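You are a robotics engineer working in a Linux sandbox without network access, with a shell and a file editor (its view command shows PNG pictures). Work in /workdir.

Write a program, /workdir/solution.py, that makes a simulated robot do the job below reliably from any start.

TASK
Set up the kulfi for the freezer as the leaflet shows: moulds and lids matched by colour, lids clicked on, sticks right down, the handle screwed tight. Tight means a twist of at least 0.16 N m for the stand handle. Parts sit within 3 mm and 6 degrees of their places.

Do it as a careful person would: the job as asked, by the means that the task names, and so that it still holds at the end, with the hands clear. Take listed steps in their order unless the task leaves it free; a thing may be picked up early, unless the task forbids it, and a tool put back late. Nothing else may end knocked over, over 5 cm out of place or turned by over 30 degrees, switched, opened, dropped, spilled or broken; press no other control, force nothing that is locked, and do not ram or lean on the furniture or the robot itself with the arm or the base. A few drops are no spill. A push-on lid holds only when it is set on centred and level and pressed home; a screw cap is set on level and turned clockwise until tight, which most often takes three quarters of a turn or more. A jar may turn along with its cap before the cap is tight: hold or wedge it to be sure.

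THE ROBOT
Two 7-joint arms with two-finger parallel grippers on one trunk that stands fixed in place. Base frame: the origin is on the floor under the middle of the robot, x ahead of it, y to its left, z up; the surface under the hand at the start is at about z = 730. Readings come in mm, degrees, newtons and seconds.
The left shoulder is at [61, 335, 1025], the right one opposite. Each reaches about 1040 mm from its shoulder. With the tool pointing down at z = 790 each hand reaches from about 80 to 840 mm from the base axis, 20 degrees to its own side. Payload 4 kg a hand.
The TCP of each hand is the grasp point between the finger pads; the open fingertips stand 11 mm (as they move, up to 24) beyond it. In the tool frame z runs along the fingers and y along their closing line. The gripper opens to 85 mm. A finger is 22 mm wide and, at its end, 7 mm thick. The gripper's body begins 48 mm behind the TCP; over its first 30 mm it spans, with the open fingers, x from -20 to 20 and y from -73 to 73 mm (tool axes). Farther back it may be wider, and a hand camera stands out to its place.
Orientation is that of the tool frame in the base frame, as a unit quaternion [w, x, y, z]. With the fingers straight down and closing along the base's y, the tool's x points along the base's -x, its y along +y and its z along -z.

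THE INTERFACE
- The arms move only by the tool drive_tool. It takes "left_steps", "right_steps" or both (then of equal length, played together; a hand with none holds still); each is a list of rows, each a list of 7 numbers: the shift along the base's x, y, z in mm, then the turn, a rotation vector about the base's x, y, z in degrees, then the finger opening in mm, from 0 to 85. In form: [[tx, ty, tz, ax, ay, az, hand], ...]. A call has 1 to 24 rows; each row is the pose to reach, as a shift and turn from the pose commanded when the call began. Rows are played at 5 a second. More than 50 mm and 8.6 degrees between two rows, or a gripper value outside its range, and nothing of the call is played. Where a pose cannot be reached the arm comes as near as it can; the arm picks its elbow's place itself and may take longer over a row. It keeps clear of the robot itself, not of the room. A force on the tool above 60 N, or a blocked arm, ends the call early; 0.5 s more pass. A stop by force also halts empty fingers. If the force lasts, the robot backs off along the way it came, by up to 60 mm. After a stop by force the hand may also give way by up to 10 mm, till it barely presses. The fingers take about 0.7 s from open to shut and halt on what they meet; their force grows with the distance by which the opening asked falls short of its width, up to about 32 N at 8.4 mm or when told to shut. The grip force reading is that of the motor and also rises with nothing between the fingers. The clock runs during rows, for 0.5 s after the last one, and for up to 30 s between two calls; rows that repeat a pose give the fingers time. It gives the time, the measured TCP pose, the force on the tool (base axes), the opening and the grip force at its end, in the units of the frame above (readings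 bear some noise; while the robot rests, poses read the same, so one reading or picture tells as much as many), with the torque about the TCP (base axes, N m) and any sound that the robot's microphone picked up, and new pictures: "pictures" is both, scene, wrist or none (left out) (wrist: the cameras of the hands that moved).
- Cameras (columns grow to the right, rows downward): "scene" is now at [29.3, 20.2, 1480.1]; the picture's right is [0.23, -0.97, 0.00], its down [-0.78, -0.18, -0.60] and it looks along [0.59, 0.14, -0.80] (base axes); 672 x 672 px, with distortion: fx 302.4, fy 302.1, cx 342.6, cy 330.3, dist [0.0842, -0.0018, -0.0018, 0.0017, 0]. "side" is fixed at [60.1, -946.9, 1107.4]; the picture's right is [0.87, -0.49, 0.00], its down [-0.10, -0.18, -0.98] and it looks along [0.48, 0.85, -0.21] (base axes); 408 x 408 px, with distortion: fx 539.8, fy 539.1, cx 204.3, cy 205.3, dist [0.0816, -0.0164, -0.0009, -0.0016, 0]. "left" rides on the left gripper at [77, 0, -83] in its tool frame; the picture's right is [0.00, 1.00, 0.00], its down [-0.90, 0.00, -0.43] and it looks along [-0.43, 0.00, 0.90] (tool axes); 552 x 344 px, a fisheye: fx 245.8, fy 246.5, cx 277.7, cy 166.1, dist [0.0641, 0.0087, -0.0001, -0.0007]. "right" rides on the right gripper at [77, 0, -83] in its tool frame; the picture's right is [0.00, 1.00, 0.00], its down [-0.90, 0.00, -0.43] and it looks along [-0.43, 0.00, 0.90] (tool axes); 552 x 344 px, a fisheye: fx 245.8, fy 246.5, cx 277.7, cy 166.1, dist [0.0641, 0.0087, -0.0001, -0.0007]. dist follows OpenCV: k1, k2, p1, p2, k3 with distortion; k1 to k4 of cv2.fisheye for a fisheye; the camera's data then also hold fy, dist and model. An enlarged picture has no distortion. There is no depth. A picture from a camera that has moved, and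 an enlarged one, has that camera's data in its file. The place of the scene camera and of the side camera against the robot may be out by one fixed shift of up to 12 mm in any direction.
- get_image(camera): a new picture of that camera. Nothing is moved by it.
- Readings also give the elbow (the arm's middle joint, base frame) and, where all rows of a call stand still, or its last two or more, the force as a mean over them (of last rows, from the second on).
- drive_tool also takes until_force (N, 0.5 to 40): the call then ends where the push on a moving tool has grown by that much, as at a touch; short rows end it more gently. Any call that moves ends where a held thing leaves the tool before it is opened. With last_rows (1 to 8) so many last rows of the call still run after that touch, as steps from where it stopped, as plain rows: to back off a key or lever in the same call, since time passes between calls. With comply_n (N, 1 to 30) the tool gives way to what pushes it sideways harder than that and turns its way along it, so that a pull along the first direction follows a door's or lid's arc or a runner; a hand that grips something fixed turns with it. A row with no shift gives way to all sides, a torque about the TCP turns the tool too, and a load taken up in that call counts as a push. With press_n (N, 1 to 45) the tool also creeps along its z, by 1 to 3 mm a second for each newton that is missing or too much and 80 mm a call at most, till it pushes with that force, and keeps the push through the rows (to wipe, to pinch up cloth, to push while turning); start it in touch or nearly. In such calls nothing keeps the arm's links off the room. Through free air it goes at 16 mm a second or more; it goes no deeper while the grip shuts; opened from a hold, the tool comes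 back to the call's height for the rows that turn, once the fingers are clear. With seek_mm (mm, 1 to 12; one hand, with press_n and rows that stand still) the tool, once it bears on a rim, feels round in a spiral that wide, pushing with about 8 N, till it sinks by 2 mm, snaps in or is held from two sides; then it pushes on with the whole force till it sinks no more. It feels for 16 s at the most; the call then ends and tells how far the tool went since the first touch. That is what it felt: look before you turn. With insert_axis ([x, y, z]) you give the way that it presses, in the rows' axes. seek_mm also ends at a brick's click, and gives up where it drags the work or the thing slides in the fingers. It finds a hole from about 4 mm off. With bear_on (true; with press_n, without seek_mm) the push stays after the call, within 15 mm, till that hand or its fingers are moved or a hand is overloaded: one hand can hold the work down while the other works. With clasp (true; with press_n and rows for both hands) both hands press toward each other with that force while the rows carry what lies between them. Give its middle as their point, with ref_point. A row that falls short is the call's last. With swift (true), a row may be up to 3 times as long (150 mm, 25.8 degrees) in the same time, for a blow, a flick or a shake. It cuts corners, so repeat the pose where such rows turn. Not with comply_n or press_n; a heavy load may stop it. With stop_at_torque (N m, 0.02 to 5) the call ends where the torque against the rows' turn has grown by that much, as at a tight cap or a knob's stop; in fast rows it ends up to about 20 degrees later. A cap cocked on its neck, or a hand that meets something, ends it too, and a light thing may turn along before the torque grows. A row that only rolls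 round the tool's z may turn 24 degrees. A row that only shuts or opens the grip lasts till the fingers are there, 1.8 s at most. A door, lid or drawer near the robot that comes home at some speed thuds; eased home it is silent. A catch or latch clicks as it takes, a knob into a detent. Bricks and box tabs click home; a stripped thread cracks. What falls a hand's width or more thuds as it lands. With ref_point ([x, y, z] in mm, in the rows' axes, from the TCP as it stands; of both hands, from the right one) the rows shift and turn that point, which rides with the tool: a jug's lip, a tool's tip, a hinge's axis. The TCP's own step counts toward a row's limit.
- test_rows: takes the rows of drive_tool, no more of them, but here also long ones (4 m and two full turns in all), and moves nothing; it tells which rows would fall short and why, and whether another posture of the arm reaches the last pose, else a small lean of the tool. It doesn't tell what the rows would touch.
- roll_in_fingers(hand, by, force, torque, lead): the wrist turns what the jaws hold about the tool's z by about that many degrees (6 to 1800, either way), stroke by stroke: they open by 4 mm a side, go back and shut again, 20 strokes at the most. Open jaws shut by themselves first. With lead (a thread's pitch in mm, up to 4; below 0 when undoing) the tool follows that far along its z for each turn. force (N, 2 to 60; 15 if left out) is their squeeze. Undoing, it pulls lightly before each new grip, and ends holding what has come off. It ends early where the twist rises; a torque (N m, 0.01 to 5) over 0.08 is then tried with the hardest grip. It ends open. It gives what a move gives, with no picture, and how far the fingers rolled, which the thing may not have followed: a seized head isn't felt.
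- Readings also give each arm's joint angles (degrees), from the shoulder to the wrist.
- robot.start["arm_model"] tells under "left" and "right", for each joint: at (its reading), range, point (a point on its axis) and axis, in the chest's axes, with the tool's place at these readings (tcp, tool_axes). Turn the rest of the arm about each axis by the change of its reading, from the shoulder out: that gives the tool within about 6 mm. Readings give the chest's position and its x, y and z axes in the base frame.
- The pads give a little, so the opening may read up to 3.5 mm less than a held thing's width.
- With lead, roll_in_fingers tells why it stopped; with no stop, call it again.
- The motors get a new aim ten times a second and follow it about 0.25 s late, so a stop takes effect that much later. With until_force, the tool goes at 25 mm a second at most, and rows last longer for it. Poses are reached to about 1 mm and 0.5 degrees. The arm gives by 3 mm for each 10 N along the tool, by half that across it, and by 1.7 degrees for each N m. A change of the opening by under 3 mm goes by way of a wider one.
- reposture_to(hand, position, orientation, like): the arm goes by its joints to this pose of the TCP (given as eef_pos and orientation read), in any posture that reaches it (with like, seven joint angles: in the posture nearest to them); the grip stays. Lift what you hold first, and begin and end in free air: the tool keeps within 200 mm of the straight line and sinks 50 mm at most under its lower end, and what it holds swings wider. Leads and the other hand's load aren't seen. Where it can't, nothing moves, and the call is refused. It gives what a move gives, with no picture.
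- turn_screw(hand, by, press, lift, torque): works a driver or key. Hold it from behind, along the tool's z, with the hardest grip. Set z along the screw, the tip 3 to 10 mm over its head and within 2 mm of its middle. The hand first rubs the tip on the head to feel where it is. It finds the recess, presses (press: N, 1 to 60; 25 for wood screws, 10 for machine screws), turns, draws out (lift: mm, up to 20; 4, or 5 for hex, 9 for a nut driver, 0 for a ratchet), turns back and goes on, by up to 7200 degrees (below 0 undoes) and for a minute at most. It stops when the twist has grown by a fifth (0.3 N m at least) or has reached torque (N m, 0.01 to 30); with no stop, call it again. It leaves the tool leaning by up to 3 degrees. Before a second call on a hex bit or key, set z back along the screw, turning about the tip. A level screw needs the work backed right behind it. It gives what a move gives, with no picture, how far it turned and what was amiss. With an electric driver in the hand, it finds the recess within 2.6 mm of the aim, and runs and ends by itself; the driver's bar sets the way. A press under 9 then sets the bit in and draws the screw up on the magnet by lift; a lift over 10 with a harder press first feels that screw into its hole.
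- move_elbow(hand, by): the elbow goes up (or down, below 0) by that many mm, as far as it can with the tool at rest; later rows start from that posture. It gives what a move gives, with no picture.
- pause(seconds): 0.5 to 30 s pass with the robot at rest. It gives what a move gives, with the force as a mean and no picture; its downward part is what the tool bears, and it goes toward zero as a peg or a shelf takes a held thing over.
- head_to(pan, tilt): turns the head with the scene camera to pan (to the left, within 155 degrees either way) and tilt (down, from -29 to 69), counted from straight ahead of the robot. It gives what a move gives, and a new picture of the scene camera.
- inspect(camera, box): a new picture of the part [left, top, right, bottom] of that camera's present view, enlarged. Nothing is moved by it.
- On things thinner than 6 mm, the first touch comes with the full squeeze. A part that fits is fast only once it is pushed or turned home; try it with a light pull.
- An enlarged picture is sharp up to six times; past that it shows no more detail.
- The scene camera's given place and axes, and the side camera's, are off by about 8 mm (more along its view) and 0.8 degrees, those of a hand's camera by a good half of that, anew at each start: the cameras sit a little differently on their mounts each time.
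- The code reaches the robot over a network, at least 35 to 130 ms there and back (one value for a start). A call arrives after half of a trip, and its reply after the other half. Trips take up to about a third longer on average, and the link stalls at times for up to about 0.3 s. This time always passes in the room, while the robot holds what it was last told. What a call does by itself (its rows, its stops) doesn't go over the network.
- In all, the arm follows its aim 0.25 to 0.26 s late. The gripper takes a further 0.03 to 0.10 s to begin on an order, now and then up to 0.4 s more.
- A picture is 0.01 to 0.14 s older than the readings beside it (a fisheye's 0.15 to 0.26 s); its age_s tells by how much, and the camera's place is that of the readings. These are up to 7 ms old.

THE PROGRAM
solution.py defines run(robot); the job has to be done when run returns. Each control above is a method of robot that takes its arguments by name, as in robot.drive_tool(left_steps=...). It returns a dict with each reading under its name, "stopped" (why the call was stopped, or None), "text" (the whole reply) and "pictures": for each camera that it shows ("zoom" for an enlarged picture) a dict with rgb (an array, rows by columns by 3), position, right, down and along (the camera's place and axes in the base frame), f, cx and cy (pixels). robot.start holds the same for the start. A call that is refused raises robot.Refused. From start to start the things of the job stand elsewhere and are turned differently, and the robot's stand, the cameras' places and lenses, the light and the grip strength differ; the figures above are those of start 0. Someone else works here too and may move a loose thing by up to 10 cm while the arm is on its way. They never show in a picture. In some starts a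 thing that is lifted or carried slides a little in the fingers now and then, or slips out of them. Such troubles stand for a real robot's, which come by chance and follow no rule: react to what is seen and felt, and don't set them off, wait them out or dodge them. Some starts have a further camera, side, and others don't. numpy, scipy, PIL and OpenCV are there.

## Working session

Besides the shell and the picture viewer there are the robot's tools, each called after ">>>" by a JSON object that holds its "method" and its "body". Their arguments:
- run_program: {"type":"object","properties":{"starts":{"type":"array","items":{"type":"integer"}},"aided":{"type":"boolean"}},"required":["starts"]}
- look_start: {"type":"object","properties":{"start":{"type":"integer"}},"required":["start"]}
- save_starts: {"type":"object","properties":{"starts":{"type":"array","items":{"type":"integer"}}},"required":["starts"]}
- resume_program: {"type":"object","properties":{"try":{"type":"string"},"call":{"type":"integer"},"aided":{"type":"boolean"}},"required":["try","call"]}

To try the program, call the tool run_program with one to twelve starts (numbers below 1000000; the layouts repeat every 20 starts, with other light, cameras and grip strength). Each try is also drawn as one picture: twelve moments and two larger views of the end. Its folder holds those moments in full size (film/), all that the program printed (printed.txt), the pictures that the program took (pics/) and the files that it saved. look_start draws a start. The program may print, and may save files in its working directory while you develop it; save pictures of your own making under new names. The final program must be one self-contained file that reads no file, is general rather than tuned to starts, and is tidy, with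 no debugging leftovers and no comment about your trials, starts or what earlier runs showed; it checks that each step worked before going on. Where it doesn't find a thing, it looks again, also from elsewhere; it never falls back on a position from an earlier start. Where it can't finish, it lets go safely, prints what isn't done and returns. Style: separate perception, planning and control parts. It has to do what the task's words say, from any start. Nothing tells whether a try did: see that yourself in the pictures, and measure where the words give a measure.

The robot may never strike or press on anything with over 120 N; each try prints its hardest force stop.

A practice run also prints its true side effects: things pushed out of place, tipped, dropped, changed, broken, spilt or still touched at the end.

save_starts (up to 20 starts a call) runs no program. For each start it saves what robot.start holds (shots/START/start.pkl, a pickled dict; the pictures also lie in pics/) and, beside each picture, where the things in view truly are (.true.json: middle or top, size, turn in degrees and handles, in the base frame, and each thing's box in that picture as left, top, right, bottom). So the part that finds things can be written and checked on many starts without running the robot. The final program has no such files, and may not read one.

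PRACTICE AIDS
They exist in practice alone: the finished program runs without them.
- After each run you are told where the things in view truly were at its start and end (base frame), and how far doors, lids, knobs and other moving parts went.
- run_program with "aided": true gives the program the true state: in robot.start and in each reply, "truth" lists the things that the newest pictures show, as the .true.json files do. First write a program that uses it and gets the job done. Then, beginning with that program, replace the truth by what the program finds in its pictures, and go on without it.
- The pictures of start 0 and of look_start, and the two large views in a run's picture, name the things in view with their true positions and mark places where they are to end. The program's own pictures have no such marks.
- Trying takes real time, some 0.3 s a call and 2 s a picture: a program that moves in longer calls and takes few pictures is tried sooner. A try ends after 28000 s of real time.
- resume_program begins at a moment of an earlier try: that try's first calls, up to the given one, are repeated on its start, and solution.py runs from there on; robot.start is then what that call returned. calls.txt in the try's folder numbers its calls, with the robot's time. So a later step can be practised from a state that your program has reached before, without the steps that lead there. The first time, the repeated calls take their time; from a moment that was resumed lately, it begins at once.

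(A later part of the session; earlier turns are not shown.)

```bash
cd /workdir; cat dev/src/10_head.py dev/src/20_perception.py
```

```text
"""Sets up the kulfi moulds for the freezer: moulds, lids, sticks, then the handle.

Lengths are in mm, angles in degrees and forces in N, in the base frame unless said otherwise.
A pose of a hand is the array (x, y, z, yaw, lean, roll): at yaw 0 its camera is on the far
side, and lean tips the fingers from straight down toward the camera's side.
"""
from collections import Counter
from dataclasses import dataclass, field, replace
from itertools import product

import cv2
import numpy as np
from scipy.optimize import least_squares, linear_sum_assignment
from scipy.spatial.transform import Rotation

# ======================================================================================
# The parts and the gripper
# ======================================================================================

TABLE = 730.0
UP = np.array([0.0, 0.0, 1.0])
COLOURS = ("green", "orange", "pink")           # round the stand, anticlockwise, twice
SIDES = ("left", "right")
STEPS = ("mould", "lid", "stick", "handle")     # in the leaflet's order

# Every part is round. Its section is a polygon of (radius, height), anticlockwise.
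SECTIONS = {kind: np.array(corners, float) for kind, corners in {
    "base": [(0, 0), (90, 0), (90, 4), (0, 4)],
    "ring": [(18.5, 0), (25.9, 0), (25.9, 4.9), (19.5, 4.9)],
    "mould": [(0, 0), (12.7, 0), (20.7, 88), (0, 88)],
    "filling": [(5.9, 86), (19, 86), (19, 86.8), (5.9, 86.8)],
    "lid": [(0, 0), (24, 0), (24, 11), (7.8, 14), (7.8, 19), (0, 19)],
    "stick": [(0, 0), (2.1, 0.6), (3, 2.5), (3, 122.5), (2.1, 124.4), (0, 125)],
    "handle": [(0, 0), (11, 0), (11, 22), (7, 30), (7, 98), (15.4, 100), (15.4, 118), (0, 118)],
}.items()}
SLOT_RADIUS = 63.0                              # from the stand's middle to a ring's
STUD_TOP = 68.0                                 # heights are above the table
RACKS = {"mould": (130, 200, 22), "stick": (47, 260, 30)}       # width, length and height
RACK_HEIGHT = RACKS["stick"][2]
RACK_FLOOR = 5.0
SEATS = {"ring": 50.6, "mould": 5.0, "lid": 82.6, "stick": 30.0, "handle": 55.0}


class Trouble(Exception):
    """A step did not work out."""


def unit(vector):
    return vector / np.maximum(np.linalg.norm(vector, axis=-1, keepdims=True), 1e-9)


def bearing(degrees):
    return np.array([np.cos(np.radians(degrees)), np.sin(np.radians(degrees)), 0.0])


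def turn_by(rotation_vector):
    return Rotation.from_rotvec(rotation_vector, degrees=True).as_matrix()


def angle_between(a, b):
    return float(np.degrees(np.arctan2(np.linalg.norm(np.cross(a, b)), a @ b)))


def turn_between(a, b):
    """The least rotation that takes one direction to another."""
    return turn_by(angle_between(a, b) * unit(np.cross(a, b)))


def apart(a, b):
    """Distance between two points as seen from above."""
    return float(np.hypot(a[0] - b[0], a[1] - b[1]))


def tool_axes(pose):
    """The tool's axes, as columns."""
    angles = [pose[3], -pose[4], pose[5]]
    return Rotation.from_euler("ZYX", angles, degrees=True).as_matrix() * [1, -1, -1]


def turn_apart(a, b):
    """The angle between the attitudes of two poses."""
    return float(np.degrees(Rotation.from_matrix(tool_axes(a).T @ tool_axes(b)).magnitude()))


@dataclass(eq=False)
class Part:
    kind: str
    colour: str
    foot: np.ndarray
    axes: np.ndarray = field(default_factory=lambda: np.eye(3))
    score: float = 0.0
    stray: bool = False                         # it has moved, and was seen only from afar

    @property
    def axis(self):
        return self.axes[:, 2]

    @property
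    def radius(self):
        return SECTIONS[self.kind][:, 0].max()

    @property
    def length(self):
        return SECTIONS[self.kind][:, 1].max()

    @property
    def tilt(self):
        return angle_between(self.axis, UP)

    @property
    def middle(self):
        return self.at(self.length / 2)

    @property
    def lowest(self):
        radii, heights = SECTIONS[self.kind].T
        return (self.foot[2] + heights * self.axis[2] - radii * np.hypot(*self.axis[:2])).min()

    @property
    def name(self):
        return f"{self.colour} {self.kind}" if self.colour in COLOURS else self.kind

    def at(self, height):
        return self.foot + height * self.axis

    def moved(self, shift, rotation=np.eye(3), pivot=np.zeros(3)):
        foot = pivot + rotation @ (self.foot - pivot) + shift
        return replace(self, foot=foot, axes=rotation @ self.axes)

    def reversed(self):
        """The part turned end over end, about the middle of its widest stretch."""
        radii, heights = SECTIONS[self.kind].T
        return self.moved(0, turn_by(180 * self.axes[:, 0]), self.at(heights[radii == self.radius].mean()))

    def radius_at(self, height):
        section = SECTIONS[self.kind]
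        return np.interp(height, section[1:-1, 1], section[1:-1, 0], left=-1, right=-1)

    def contains(self, points):
        height = (points - self.foot) @ self.axis
        radius = np.linalg.norm(points - self.foot - height[..., None] * self.axis, axis=-1)
        return (radius < self.radius_at(height)) & (radius >= SECTIONS[self.kind][0, 0])


@dataclass
class Stand:
    middle: np.ndarray
    yaw: float
    slots: list = field(default_factory=lambda: [[] for _ in range(6)])     # the kinds in each
    has_handle: bool = False

    def seat(self, kind, slot):
        """A part in its place."""
        if kind == "handle":
            return Part(kind, "white", self.middle + SEATS[kind] * UP)
        foot = self.middle + SLOT_RADIUS * bearing(self.yaw + 60 * slot) + SEATS[kind] * UP
        return Part(kind, "straw" if kind == "stick" else COLOURS[slot % 3], foot)

    def frame(self):
        return [Part("base", "white", self.middle)] + [self.seat("ring", k) for k in range(6)]

    def contents(self):
        parts = [self.seat(kind, k) for k in range(6) for kind in self.slots[k]]
        return parts + [self.seat("handle", None)] * self.has_handle

    def vacancies(self, kind):
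        """The slots that still lack a part of this kind."""
        if kind == "handle":
            return [] if self.has_handle else [None]
        return [slot for slot in range(6) if kind not in self.slots[slot]]

    def wants(self):
        """The parts that it still lacks, each in its place."""
        return [self.seat(kind, slot) for kind in STEPS for slot in self.vacancies(kind)]

    def follow(self, base):
        """Takes over the place of the base, as fitted from frame()."""
        self.middle = base.foot
        self.yaw += float(np.degrees(np.arctan2(base.axes[1, 0], base.axes[0, 0])))


def fingertip(gap):
    """How far the fingertips stand beyond the TCP at this opening."""
    return float(np.interp(gap, [0, 30, 48, 60, 85], [23.9, 23.4, 21.1, 18.9, 10.8]))


def gripper_boxes(gap):
    """The gripper and the wrist as boxes (low corner, high corner) in the tool frame."""
    tip, inner = fingertip(gap), gap / 2
    finger = [(11, inner, inner + 7.5, tip - 38, tip),
              (11, inner + 7.5, inner + 13, tip - 38, tip - 18),
              (11, inner + 13, inner + 20, tip - 38, tip - 28),
              (14, inner, inner + 30, tip - 46, tip - 38),
              (20, inner, max(inner + 32, 55), -78, tip - 46)]
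    boxes = [((-x, y0, z0), (x, y1, z1)) for x, y0, y1, z0, z1 in finger]
    boxes += [((-x, -y1, z0), (x, -y0, z1)) for x, y0, y1, z0, z1 in finger]
    boxes += [((-38, -42, -140), (38, 42, -62)), ((-46, -46, -230), (46, 46, -140)),
              ((38, -25, -122), (100, 25, -68)), ((46, -45, -178), (85, 45, -138)),
              ((-59, -28, -122), (-38, 28, -82)), ((-62, -62, -370), (62, 62, -230))]
    return np.array(boxes, float)


# ======================================================================================
# Perception: parts are found by laying their outlines over the hand cameras' pictures
# ======================================================================================

def tint(rgb, colour):
    """How strongly each pixel shows a colour; a step of one is a clear edge."""
    red, green, blue = np.moveaxis(rgb, -1, 0)
    total = red + green + blue + 20
    if colour == "pink":
        return (red + blue - 2 * green) / total / 0.2
    if colour == "green":
        return (2 * green - red - blue) / total / 0.2
    if colour == "orange":
        return np.minimum(red - blue, 2.5 * (green - blue)) / total / 0.17
    if colour == "straw":
        return np.maximum(np.minimum(1.6 * green - blue - 0.6 * red, 4 * (red - green)) / total / 0.05, -0.2)
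    return np.log(np.minimum(green, 1.3 * blue) + 15) / 0.3


def sample(image, pixels):
    flat = np.asarray(pixels, np.float32).reshape(-1, pixels.shape[-2], 2)
    values = cv2.remap(image, flat, None, cv2.INTER_LINEAR, borderMode=cv2.BORDER_REPLICATE)
    return values.reshape(pixels.shape[:-1] + image.shape[2:])


class Camera:
    """A hand's camera: its lens, its given place on the tool, and the error of that place."""

    def __init__(self, picture, pose):
        axes = tool_axes(pose)
        self.lens = picture
        self.offset = (picture["position"] - pose[:3]) @ axes
        self.axes = np.array([picture["right"], picture["down"], picture["along"]]) @ axes
        self.error = np.zeros(6)                # shift and turn, in the camera's own axes

    def box_round(self, pose, centre, radius):
        """The square of the fisheye picture that shows a ball."""
        ray = self.axes @ ((centre - pose[:3]) @ tool_axes(pose) - self.offset)
        angle = np.arctan2(np.hypot(*ray[:2]), ray[2])
        bent = angle * (1 + np.polyval([*self.lens["dist"][::-1], 0], angle ** 2))
        middle = self.lens["f"] * bent * unit(ray[:2]) + [self.lens["cx"], self.lens["cy"]]
        size = np.array(self.lens["rgb"].shape[1::-1]) - 1
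        half = min(self.lens["f"] * np.arctan(radius / np.linalg.norm(ray)), size.min() / 2)
        middle = np.clip(middle, half, size - half)
        return [int(edge) for edge in (*(middle - half), *(middle + half))]


class View:
    """An enlarged picture of a hand's camera, with the hand's state when it was taken."""

    def __init__(self, picture, camera, pose, gap):
        self.picture, self.camera, self.pose, self.gap = picture, camera, pose, gap
        self.rgb = cv2.GaussianBlur(picture["rgb"].astype(np.float32), (0, 0), 0.6)
        self.tints = {}

    def tint(self, colour):
        if colour not in self.tints:
            self.tints[colour] = tint(self.rgb, colour).astype(np.float32)
        return self.tints[colour]

    def optics(self, error=None):
        """The camera's true place, and the matrix that takes a ray to a pixel."""
        error = self.camera.error if error is None else error
        picture = self.picture
        axes = np.array([picture["right"], picture["down"], picture["along"]])
        lens = np.array([[picture["f"], 0, picture["cx"]], [0, picture["f"], picture["cy"]], UP])
        return picture["position"] + error[:3] @ axes, lens @ turn_by(error[3:]).T @ axes

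    @property
    def eye(self):
        return self.optics()[0]

    def project(self, points, error=None):
        eye, matrix = self.optics(error)
        rays = (points - eye) @ matrix.T
        return rays[..., :2] / np.maximum(rays[..., 2:], 1.0)

    def in_frame(self, pixels):
        return ((pixels > 3) & (pixels < np.array(self.rgb.shape[1::-1]) - 4)).all(-1)

    def behind_fingers(self, points):
        axes = tool_axes(self.pose)
        eye = (self.eye - self.pose[:3]) @ axes
        rays = (points - self.eye) @ axes + 1e-9
        fingers = gripper_boxes(self.gap)[:10] + np.array([-1.0, 1.0])[:, None] * [1.2, 0.3, 1.2]
        times = (fingers - eye)[None] / rays[:, None, None]
        enter, leave = times.min(2).max(2), times.max(2).min(2)
        return ((enter < leave) & (enter < 1.02) & (leave > 0)).any(1)


def silhouette(part, eye, spacing):
    """Points where rays from the eye graze the part, and the outward direction at each."""
    section = SECTIONS[part.kind]
    sides = np.roll(section, -1, 0) - section
    normals = unit(sides[:, ::-1] * [1, -1])
    local = (eye - part.foot) @ part.axes
    distance, azimuth = max(np.hypot(*local[:2]), 1e-6), np.arctan2(local[1], local[0])
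    rows = []                                   # radius, height, angle, normal in the section
    for i, (radius, height) in enumerate(section):
        before, after = normals[i - 1], normals[i]
        if radius > 0 and before[0] * after[1] > before[1] * after[0]:
            count = max(8, int(2 * np.pi * radius / spacing))
            angle = np.linspace(0, 2 * np.pi, count, endpoint=False)
            ray = np.c_[distance * np.cos(angle - azimuth) - radius, np.full(count, local[2] - height)]
            normal = unit(np.abs(ray @ after)[:, None] * before + np.abs(ray @ before)[:, None] * after)
            rim = np.c_[np.tile((radius, height), (count, 1)), angle, normal]
            rows.append(rim[(ray @ before > 0) != (ray @ after > 0)])
        if after[0] > 1e-6:
            cosine = (radius - after[1] * (local[2] - height) / after[0]) / distance
            ray = unit(np.array([np.sqrt(max(distance ** 2 - radius ** 2, 0)), local[2] - height]))
            count = int(np.linalg.norm(sides[i]) * max(ray[0], 0.3) / spacing + 0.5)
            for sign in (-1, 1) if abs(cosine) < 1 and count else ():
                line = section[i] + np.outer((np.arange(count) + 0.5) / count, sides[i])
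                rows.append(np.c_[line, np.tile((azimuth + sign * np.arccos(cosine), *after), (count, 1))])
    radius, height, angle, outward, upward = np.concatenate(rows).T
    cos, sin = np.cos(angle), np.sin(angle)
    points = np.c_[radius * cos, radius * sin, height] @ part.axes.T + part.foot
    return points, np.c_[outward * cos, outward * sin, upward] @ part.axes.T


def outline(part, eye, spacing, others=(), floor=-np.inf):
    """The silhouette, less what is hidden and what stands against its own colour."""
    points, normals = silhouette(part, eye, spacing)
    steps = np.r_[-90:-20:5, -20:20:1.5, 20:120:4]
    rays = (points + 0.8 * normals)[:, None] + unit(eye - points)[:, None] * steps[:, None]
    keep = points[:, 2] > floor
    for other in (part, *others):
        span = steps > (-np.inf if other.colour == part.colour else 0)
        keep &= ~other.contains(rays[:, span]).any(1)
    return points[keep], normals[keep]


def scan(view, part, shifts, reach, others=(), floor=-np.inf):
    """For each shift of the part, how much of its outline shows (nan where out of sight).

    reach is how far inside and outside of the outline the colours are compared.
    """
    eye, matrix = view.optics()
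    points, normals = outline(part, eye, min(5.0, part.radius), others, floor)
    seen = view.in_frame(view.project(points)) & ~view.behind_fingers(points)
    if seen.sum() < max(6, 0.4 * len(points)):
        return np.full(len(shifts), np.nan)
    moves = (shifts @ matrix.T).astype(np.float32)[:, None]
    levels = []
    for offset in (-reach, -min(reach, 0.7), reach):
< truncated lines 348-531 >
..., scores, least):
        fitted = []
        for index in peaks(scores, places, least, max(2 * part.radius, 22)):
            place, score = places[index], scores[index]
            here = part.moved(place)
            taken = np.r_[columns_of([*found, stand.frame()[0]])[:, :3], board[:, :3]]
            if (np.hypot(*(taken[:, :2] - place[:2]).T) > taken[:, 2] + max(part.radius - 14, 4)).all():
                here = fit_standing(views, here, [*found, *stand.frame(), *stand.contents()])
                fitted.append(replace(here, score=(here.score + score) / 2))
        fitted.sort(key=lambda other: -other.score)
        found.extend(other for other in fitted[:wanted.count(part.name)] if other.score > least + 0.15)

    for lid in (Part("lid", colour, TABLE * UP) for colour in COLOURS):
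        if lid.name in wanted:
            take(lid, score_map(views, lid, places), 0.55)
    foot = (TABLE + RACK_FLOOR / 2) * UP
    if stand.vacancies("mould"):
        filled = score_map(views, Part("filling", "cream", foot), places)
        moulds = [Part("mould", colour, foot) for colour in COLOURS]
        walls = [cv2.dilate(score_map(views, mould, places, hidden_below(mould)), np.ones((3, 3)))
                 for mould in moulds]
        for mould, wall in zip(moulds, walls):
            take(mould, (wall >= np.max(walls, 0)) * (0.6 * filled + 0.4 * wall), 0.52)
    handle = Part("handle", "white", foot)
    take(handle, score_map(views, handle, places, hidden_below(handle)), 0.45)
    stick = Part("stick", "straw", (TABLE + RACK_FLOOR) * UP)
    racked = np.zeros(places.shape[:2], bool)
    for x, y, radius, _ in racks[racks[:, 3] == TABLE + RACKS["stick"][2]]:
        racked |= np.hypot(places[..., 0] - x, places[..., 1] - y) < radius + 10
    take(stick, racked * score_map(views, stick, places, TABLE + 70), 0.35)
    return found


def fit_fallen(views, ray, guess, known):
    """Fits a part of which one view has shown the outline, but neither distance nor slope."""
    shifts = np.arange(-20, 130, 3)[:, None] * ray / ray[2]
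    hinge, limit = unit(np.cross(ray, guess.axis)), 180 if guess.kind == "lid" else 65
    guesses = []
    for swing in np.arange(-limit, limit, 400 / guess.length):
        swung = guess.moved(0, turn_by(swing * hinge), guess.middle)
        scores = np.array([scan(view, swung, shifts, 2.0) for view in views])
        scores = np.nansum(scores, 0) / (np.isfinite(scores).sum(0) + 0.5)
        scores[swung.lowest + shifts[:, 2] < TABLE - 5] = 0
        guesses.append(replace(swung.moved(shifts[scores.argmax()]), score=scores.max()))
    guesses.sort(key=lambda other: -other.score)
    return max((fit_loosely(views, other, known) for other in guesses[:3]), key=lambda other: other.score)


def circle_on(part, radius, height):
    return part.at(height) + radius * np.array([bearing(angle) for angle in range(0, 360, 10)]) @ part.axes.T


def fit_loosely(views, part, known):
    """Fits a part in any attitude. Its score also tells how well its colour stands out."""
    part = fit(views, [part], freedom_of(3, 3, 3, 4, 4, 4), known, pivot=part.middle, windows=(6, 4, 2.5))[0]
    contrasts = np.array([scan(view, part, np.zeros((1, 3)), 2.0, known)[0] for view in views])
    contrast = np.nansum(contrasts) / (np.isfinite(contrasts).sum() + 0.3)
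    if part.kind == "lid":                      # unlike a mould's filling, its face is coloured
        levels = [0.0]
        for view in views:
            face = view.project(circle_on(part, 14, 11))
            levels.extend(sample(view.tint(part.colour), face)[view.in_frame(face)])
        filling = 1.2 if part.colour == "orange" else 0.5
        contrast *= np.clip((np.percentile(levels, 72) - filling) / 0.4, 0, 1)
    return replace(part, score=(part.score + contrast) / 2)


def right_way_round(views, lid, known):
    """A lid's outline is much the same from both sides, but its hollow has a bright rim."""
    lid = lid if lid.axis[2] > 0 else lid.reversed()
    rim, hollow = (np.array([sample(view.rgb, view.project(circle_on(lid, radius, 11))).mean(1)
                             for view in views]) for radius in (22.5, 18.5))
    return fit_loosely(views, lid.reversed() if np.median(rim / (hollow + 1)) > 1.3 else lid, known)


def mistaken_for(guess, known):
    """Whether a guess has been fitted to a part that is already known."""
    if guess.kind == known.kind and apart(guess.middle, known.middle) < guess.radius + 3:
        return True
    return known.contains(np.array([guess.at(share * guess.length) for share in (0.65, 0.9)])).any()


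def resting_shapes(part):
    """The attitudes in which a part may come to rest, each over the origin at the table's height."""
    if part.kind == "lid":
        attitudes = [*product((45, 90), range(0, 360, 30)), (0, 0)]
    else:
        attitudes = list(product([87], np.arange(0, 360, 500 / part.length + part.radius / 4)))
        attitudes += [(0, 0), (180, 0)] * (part.kind != "stick")
    shapes = []
    for tilt, yaw in attitudes:
        axes = turn_by(tilt * bearing(yaw))
        shape = replace(part, foot=-part.length / 2 * axes[:, 2], axes=axes)
        shapes.append(shape.moved((TABLE + (0 if tilt % 180 else 10) - shape.lowest) * UP))
    return shapes


def find_fallen(views, likely, places, known, board):
    """A dropped part, or None. It may be in one of the likely poses, or lie anywhere."""
    part, shapes = likely[0], resting_shapes(likely[0])
    alike = [other for other in known if other.colour == part.colour]
    found = [fit_loosely(views, guess, known) for guess in likely]
    for view in views:
        maps = np.array([score_map([view], shape, places, tile_size=100) for shape in shapes])
        guesses = []
        for index in peaks(maps.max(0), places, 0.4, 25):
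            guess = shapes[maps[:, index[0], index[1]].argmax()].moved(places[index])
            ray = unit(view.eye - guess.middle)
            line = guess.middle + np.arange(-20, 200, 2.0)[:, None] * ray
            on_board = (np.hypot(*(board[:, :2] - guess.middle[:2]).T) < 15).any()
            if not on_board and not any(other.contains(line).any() for other in alike):
                guesses.append((ray, guess))
        found += [fit_fallen(views, ray, guess, known) for ray, guess in guesses[:5]]
        found = [guess for guess in found if not any(mistaken_for(guess, other) for other in alike)]
        best = max(found, key=lambda other: other.score, default=None)
        if best is not None and best.score > 0.72:
            break
    if best is None or best.score < 0.58:
        return None
    return right_way_round(views, best, known) if part.kind == "lid" and abs(best.axis[2]) > 0.5 else best


def find_wall(view, places):
    """The y of the pale wall at the table's left end, or of where the picture ends."""
    places = places[np.abs(places[:, 0, 0] - 800) < 150][:, places[0, :, 1] > view.pose[1] - 50]
    pixels = view.project(places + TABLE * UP)
    level = np.median(sample(view.tint("white"), pixels), 0)[view.in_frame(pixels).mean(0) > 0.5]
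    rise = level[6:] - level[:-6]
    return float(places[0, rise.argmax() + 3 if rise.max() > 0.8 else len(level) - 1, 1]) + 6


def find_board(views, stand, places):
    """The leaflet, as upright columns (x, y, radius, top): a wide pale area that leans back."""
    lightest = np.full(places.shape[:2], np.inf)
    for view in views:
        pixels = view.project(places + TABLE * UP)
        level = np.where(view.in_frame(pixels), sample(view.tint("white"), pixels), np.nan)
        ahead = places[..., 0] > stand.middle[0] - SLOT_RADIUS
        lightest = np.fmin(lightest, level - np.nanpercentile(level[ahead], 25))
    pale = (lightest > 1.2) & np.isfinite(lightest) & (places[..., 0] > stand.middle[0])
    pale &= np.linalg.norm((places - stand.middle)[..., :2], axis=-1) > 105
    step = places[1, 0, 0] - places[0, 0, 0]
    count, labels, stats, _ = cv2.connectedComponentsWithStats(pale.astype(np.uint8))
    if count < 2 or stats[1:, cv2.CC_STAT_AREA].max() * step ** 2 < 10000:
        return np.zeros((0, 4))
    board = labels == 1 + stats[1:, cv2.CC_STAT_AREA].argmax()
    board = np.maximum.accumulate(board, 0)
    depth = np.cumsum(board, 0) * step
    every = np.s_[::int(15 / step), ::int(15 / step)]
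    keep = board[every] & (depth[every] < 150)
    tops = TABLE + np.minimum(20 + 2.4 * depth[every][keep], 280)
    return np.c_[places[every][keep][:, :2], np.full(len(tops), 11.0), tops]


def find_racks(views, stand, places):
    """The wooden racks, as upright columns: the brownest rectangles of their sizes."""
    wood, seen = np.zeros((2, *places.shape[:2]), np.float32)
    for view in views:
        pixels = view.project(places + (TABLE + RACK_HEIGHT) * UP)
        wood += view.in_frame(pixels) * np.clip(sample(view.tint("orange"), pixels), 0, 1)
        seen += view.in_frame(pixels)
    wood /= seen + 0.2
    remoteness = np.linalg.norm((places - stand.middle)[..., :2], axis=-1) / 2000
    span = (places[1, 0, 0] - places[0, 0, 0]) * np.arange(-64, 65)
    columns = []
    for *size, height in RACKS.values():
        half, best = np.array(size) / 2, (0.0, None, None)
        for axes in (turn_by(yaw * UP) for yaw in range(0, 180, 2)):
            outside = (np.abs(grid(span, span) @ axes)[..., :2] - half).max(-1)
            inner, outer = (outside <= 0) & (outside > -12), (outside > 0) & (outside < 12)
            contrast = cv2.filter2D(wood, -1, inner / inner.sum() - outer / outer.sum()) - remoteness
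            if contrast.max() > best[0]:
                best = (contrast.max(), places[np.unravel_index(contrast.argmax(), contrast.shape)], axes)
        if best[0] > 0.1:
            cells = grid(*(np.linspace(12 - h, h - 12, int(h / 9.5)) for h in half)).reshape(-1, 3)
            columns += [(x, y, 15, TABLE + height) for x, y, _ in best[1] + cells @ best[2].T]
    return np.array(columns).reshape(-1, 4)


def find_near(view, part, others, floor=-np.inf, radius=10):
    """Shifts a part to the best match within a few mm, as a start for a fit."""
    span = np.arange(-radius, radius + 0.1)
    shifts = grid(span, span).reshape(-1, 3)
    scores = scan(view, part, shifts, 1.5, others, floor)
    if not np.isfinite(scores[0]):
        return part
    return part.moved(shifts[np.argmax(scores - 0.005 * np.linalg.norm(shifts, axis=1))])


def find_seated(view, stand, kind, slot, others):
    """Fits a part that is in its place in the stand. A mould is known by its filling."""
    part = stand.seat(kind, slot)
    others = [other for other in (*stand.frame(), *stand.contents(), *others)
              if other.kind != kind or apart(other.foot, part.foot) > 1]
    if kind == "mould":
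        part = filling_of(part)
    return fit([view], [find_near(view, part, others, radius=5)], freedom_of(3, 3, 0.5, 0, 0, 0), others,
               windows=(2.5, 2) if kind == "mould" else (5, 3, 2.5))[0]


def squared_up(part, pose, height):
    """The part as the pads leave it when they close on it at this height: midway between them."""
    across, pivot = tool_axes(pose)[:, 1], part.at(height)
    rotation = turn_between(part.axis, part.axis - across * (across @ part.axis))
    return part.moved(across * (across @ (pose[:3] - pivot)), rotation, pivot)


def find_held(view, part, grip_point, axes, others):
    """The pose of a part in a tool with these axes. It counts as slid if that fits clearly better."""

    def settle(guess):
        swing = 8 if part.kind == "lid" else 1.5
        return fit([view], [guess], freedom_of(2, 1, 2, 1, swing, 0, axes=axes), others,
                   pivot=grip_point, windows=(7, 4, 2.5, 2.5))[0]

    def evidence(guess, handicap=0.0):
        points, _ = outline(guess, view.eye, 1.5, others)
        return (~view.behind_fingers(points)).sum() * (guess.score - 0.3 - handicap)

    best = settle(part)
    if best.score > 0.85:
        return best
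    shifts = grid(np.arange(-12, 12.1, 1.2), np.arange(-8, 20.1, 1.2)).reshape(-1, 3) @ axes[:, [0, 2, 1]].T
    guesses, step = [], min(5.0, 200 / part.length)
    for swing in step * np.arange(-int(25 / step), int(25 / step) + 1):
        swung = part.moved(0, turn_by(swing * axes[:, 1]), grip_point)
        scores = np.nan_to_num(scan(view, swung, shifts, 1.5, others))
        scores -= 0.005 * (np.linalg.norm(shifts, axis=1) + abs(swing))
        guesses.append(replace(swung.moved(shifts[scores.argmax()]), score=scores.max()))
    guesses.sort(key=lambda guess: -guess.score)
    slid = max(map(settle, guesses[:5]), key=evidence)
    return slid if slid.score > best.score + 0.1 and evidence(slid, 0.1) > evidence(best) else best


def find_slide(view, stick):
    """How far a held stick has slid down: its upper end shows dark in the slit between the pads."""
    heights = np.arange(98, 142, 0.5)
    level = np.log(sample(view.rgb, view.project(stick.foot + np.outer(heights, stick.axis))).mean(1) + 8)
    rise = level[6:] - level[:-6]
    slant = np.linalg.norm(np.cross(stick.axis, unit(view.eye - stick.at(stick.length))))
    slide = stick.length - 4.5 + stick.radius / slant - heights[3 + rise.argmax()]
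    return slide if rise.max() > 0.8 and slide > 3 + 2 / slant else 0.0


def find_tip(view, stick, grip_point):
    """The pose of a held stick, from where its rounded end stands out against what is behind."""
    axes = tool_axes(view.pose)
    guesses = [stick.moved(0, turn_by(swing * axes[:, 1] + skew * axes[:, 0]), grip_point)
               for swing in np.arange(-18, 18.1, 0.2) for skew in np.arange(-1, 1.1, 0.2)]
    ends = np.array([guess.at(2.5) for guess in guesses])
    ahead = unit(np.cross(axes[:, 1], ends - view.eye))[:, None]
    angles = np.radians([-90, -90, -90, -55, -20, 0, 20, 55, 90, 90, 90])[:, None]
    back = np.array([7, 4, 1, 0, 0, 0, 0, 0, 1, 4, 7])[:, None]
    outward = np.cos(angles) * ahead + np.sin(angles) * axes[:, 1]
    inside, outside = (view.project(ends[:, None] - back * ahead + radius * outward)
                       for radius in (2.0, 4.2))
    colours, beyond = (np.log(sample(view.rgb, pixels) + 12) for pixels in (inside, outside))
    contrast = np.linalg.norm(colours - beyond, axis=2)
    unevenness = np.linalg.norm(colours - np.median(colours, 1, keepdims=True), axis=2)
    evidence = np.tanh(contrast / 0.35) - np.tanh(unevenness / 0.5)
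    scores = np.min([evidence[:, group].mean(1) for group in (np.s_[:4], np.s_[4:7], np.s_[7:])], 0)
    red, green, blue = np.median(colours, 1).T
    scores *= view.in_frame(outside).all(1) & (red > green + 0.05) & (green > blue + 0.1) & (green > 3.9)
    ranks = scores - 0.004 * np.linalg.norm(ends - stick.at(2.5), axis=1)
    best = ranks.argmax()
    near = (np.linalg.norm(ends - ends[best], axis=1) < 1.5) & (scores >= scores[best] - 0.1)
    middle = np.linalg.norm(ends - ends[near].mean(0), axis=1).argmin()
    return replace(guesses[middle], score=float(scores[best]))
```

```bash
cd /workdir; sed -n 140,335p dev/src/20_perception.py
```

```text
    seen = view.in_frame(view.project(points)) & ~view.behind_fingers(points)
    if seen.sum() < max(6, 0.4 * len(points)):
        return np.full(len(shifts), np.nan)
    moves = (shifts @ matrix.T).astype(np.float32)[:, None]
    levels = []
    for offset in (-reach, -min(reach, 0.7), reach):
        rays = ((points + offset * normals - eye)[seen] @ matrix.T).astype(np.float32) + moves
        levels.append(sample(view.tint(part.colour), rays[..., :2] / rays[..., 2:]))
    contrast = np.clip(np.maximum(levels[0], levels[1]) - levels[2], -0.3, 1)
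    rightward = normals[seen] @ np.cross(part.axis, eye - part.foot) > 0
    halves = [contrast[:, half].mean(1) for half in (rightward, ~rightward) if half.any()]
    return 0.5 * contrast.mean(1) + 0.5 * np.min(halves, 0)


def find_edges(view, colour, points, normals, window):
    """Looks across an outline for the part's edge: pixels, directions, and which were found."""
    pixels = view.project(points)
    along = view.project(points + 0.01 * np.cross(normals, unit(points - view.eye))) - pixels
    across = unit(along[:, ::-1] * [1, -1])
    across *= np.sign(((view.project(points + 0.01 * normals) - pixels) * across).sum(1))[:, None]
    offsets = np.arange(-window - 3, window + 3.1, 0.5)
    lines = pixels[:, None] + across[:, None] * offsets[:, None]
    rgb, level = sample(view.rgb, lines), sample(view.tint(colour), lines)
    jump = np.linalg.norm(rgb[:, :-6] - rgb[:, 6:], axis=2) / (rgb[:, :-6] + rgb[:, 6:] + 40).mean(2)
    strength = level[:, :-6] - level[:, 6:] + jump * (2.0 if colour in COLOURS else 5.0)
    if colour == "white":
        strength = np.maximum(strength, jump * 6.0)
    offsets, strength = offsets[6:-6], strength[:, 3:-3]
    best = (strength * (1 - 0.4 * (offsets / window) ** 2)).argmax(1)
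    slope = np.linalg.norm(rgb[:, 2:] - rgb[:, :-2], axis=2) ** 2
    near = np.take_along_axis(slope, best[:, None] + np.arange(2, 9), 1) + 1e-6
    place = offsets[best] + near @ np.linspace(-1.5, 1.5, 7) / near.sum(1)
    return pixels + across * place[:, None], across, strength.max(1) > 0.45


def fit(views, parts, freedom, others=(), floor=-np.inf, pivot=None, calibrate=False,
        windows=(8, 4, 2.5)):
    """Moves the parts, as one body, till their outlines lie on the pictures' edges.

    Each row of freedom is a way in which they may move, as a shift and a turn about the pivot
    of the size to be expected. With calibrate the camera's error is fitted too. Returns the
    parts, each scored by the share of its visible outline that lies on an edge.
    """
    pivot = parts[0].foot if pivot is None else pivot
    camera, count = views[0].camera, len(freedom)
    values = np.zeros(count + 6 * calibrate)

    def motion(x):
        twist = x[:count] @ freedom
        return twist[:3], turn_by(twist[3:])

    def misses(x, marks):
        shift, rotation = motion(x)
        error = camera.error + x[count:] * [6, 6, 10, 1, 1, 1] if calibrate else None
        return [((view.project((points - pivot) @ rotation.T + pivot + shift, error) - edges)
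                 * across).sum(1) for view, _, points, edges, across in marks]

    for window in windows:
        shift, rotation = motion(values)
        placed = [part.moved(shift, rotation, pivot) for part in parts]
        marks, expected = [], np.zeros(len(parts))
        for view in views:
            for i, part in enumerate(placed):
                rest = [other for other in (*placed, *others) if other is not part]
                points, normals = outline(part, view.eye, min(1.5, part.radius / 3), rest, floor)
                seen = view.in_frame(view.project(points)) & ~view.behind_fingers(points)
                if seen.any():
                    edges, across, found = find_edges(view, part.colour, points[seen], normals[seen], window)
                    home = (points[seen] - pivot - shift) @ rotation + pivot
                    marks.append((view, i, home[found], edges[found], across[found]))
                    expected[i] += seen.sum()
        if not marks:
            return [replace(part, score=0.0) for part in parts]
        scale = window / 4

        def residuals(x):
            miss = np.concatenate(misses(x, marks)) / scale
            return np.r_[np.sign(miss) * np.sqrt(np.log1p(miss ** 2)), 2 * x]

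        values = least_squares(residuals, values, max_nfev=15).x
        if calibrate:
            camera.error = camera.error + values[count:] * [6, 6, 10, 1, 1, 1]
            values[count:] = 0
    hits = np.zeros(len(parts))
    for (view, i, *_), miss in zip(marks, misses(values, marks)):
        pixel_size = np.linalg.norm(parts[i].foot - view.eye) / view.picture["f"]
        slack = 1.0 if parts[i].kind == "handle" else 0.35
        hits[i] += (np.abs(miss) < max(1.2, slack / pixel_size)).sum()
    return [replace(part.moved(*motion(values), pivot), score=hit / max(total, 25))
            for part, hit, total in zip(parts, hits, expected)]


def freedom_of(*sizes, axes=np.eye(3)):
    """Shifts along and turns about the given axes, of these six sizes (0: not free)."""
    ways = np.kron(np.eye(2), axes.T) * np.array(sizes, float)[:, None]
    return ways[np.array(sizes) > 0]


def grid(xs, ys):
    return np.stack([*np.meshgrid(xs, ys, indexing="ij"), np.zeros((len(xs), len(ys)))], -1)


def score_map(views, part, places, floor=-np.inf, tile_size=50):
    """How well the part would explain the pictures at each place of a grid."""
    total, weight = np.zeros(places.shape[:2]), np.full(places.shape[:2], 0.2)
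    step = places[1, 0, 0] - places[0, 0, 0]
    size = int(tile_size / step)
    for i in range(0, places.shape[0], size):
        for j in range(0, places.shape[1], size):
            tile = np.s_[i:i + size, j:j + size]
            middle = places[tile].mean((0, 1))
            shifts = (places[tile] - middle).reshape(-1, 3)
            here = part.moved(middle)
            for view in views:
                if view.in_frame(view.project(here.at(0.8 * part.length))):
                    scores = scan(view, here, shifts, min(step, 2.6), floor=floor)
                    if np.isfinite(scores[0]):
                        total[tile] += scores.reshape(total[tile].shape)
                        weight[tile] += 1
    return total / weight


def peaks(scores, places, least, spacing):
    """The indices of the best places of a score map, best first."""
    scores, found = scores.copy(), []
    while scores.max() > least and len(found) < 20:
        best = np.unravel_index(scores.argmax(), scores.shape)
        found.append(best)
        scores[np.linalg.norm(places - places[best], axis=-1) < spacing] = 0
    return found


def hidden_below(part):
    """The height under which a standing part may be hidden by a rack."""
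    return TABLE + RACK_HEIGHT + 2 if part.kind in ("mould", "stick", "handle") else -np.inf


def fit_standing(views, part, others=()):
    """Fits a part that stands on the table or in a rack."""
    rise, tilt = {"mould": (3, 0), "lid": (0.5, 0), "stick": (1, 2), "handle": (2, 1)}[part.kind]
    return fit(views, [part], freedom_of(4, 4, rise, tilt, tilt, 0), others, hidden_below(part),
               pivot=part.at(part.length), windows=(6, 4, 2.5))[0]


def filling_of(mould):
    return replace(mould, kind="filling", colour="cream")


def find_stand(views, stand, places):
    """Searches a grid of places for the six rings or what stands in them.

    The stand's two halves look alike, so the turn nearest to the known one is taken.
    """
    tops = [(slot, stand.seat((["ring"] + kinds[:2])[-1], slot)) for slot, kinds in enumerate(stand.slots)]
    tops += [(slot, filling_of(top)) for slot, top in tops if top.kind == "mould"]
    tops = [(slot, replace(top, foot=top.foot * UP)) for slot, top in tops]
    step = places[1, 0, 0] - places[0, 0, 0]
    best = (0.0, None, 0.0)
    for view in views:
        maps = {name: cv2.dilate(score_map([view], top, places, floor=top.at(top.length - 25)[2]),
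                                 np.ones((3, 3)))
                for name, top in {top.name: top for _, top in tops}.items()}
        for yaw in stand.yaw + np.arange(-90, 90, 3):
            offsets = [np.round(SLOT_RADIUS * bearing(yaw + 60 * k)[:2] / step) for k in range(6)]
            layers = [np.roll(maps[top.name], -offsets[slot].astype(int), (0, 1)) for slot, top in tops]
            total = cv2.GaussianBlur(np.mean(layers, 0), (0, 0), 0.8)
            if total.max() > best[0]:
                best = (total.max(), places[np.unravel_index(total.argmax(), total.shape)], yaw)
    if best[0] < 0.4:
        raise Trouble("the stand is not in sight")
    stand.middle, stand.yaw = best[1] + TABLE * UP, float(best[2])


def fit_stand(views, stand, others=(), calibrate=False, windows=(12, 6, 3, 2.5)):
    """Fits the stand's base and rings, and takes the result over if it is a good one."""
    frame = fit(views, stand.frame(), freedom_of(5, 5, 0, 0, 0, 4), [*stand.contents(), *others],
                calibrate=calibrate, windows=windows)
    scores = sorted(part.score for part in frame)
    if np.mean(scores[-3:]) < 0.5:
        return False
    stand.follow(frame[0])
    return True


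def find_standing(views, stand, board, racks, places):
    """The parts that the stand still lacks, as far as they stand on the table or in the racks."""
    wanted = [part.name for part in stand.wants()]
    found = []

    def take(part, scores, least):
        fitted = []
        for index in peaks(scores, places, least, max(2 * part.radius, 22)):
            place, score = places[index], scores[index]
            here = part.moved(place)
            taken = np.r_[columns_of([*found, stand.frame()[0]])[:, :3], board[:, :3]]
            if (np.hypot(*(taken[:, :2] - place[:2]).T) > taken[:, 2] + max(part.radius - 14, 4)).all():
```

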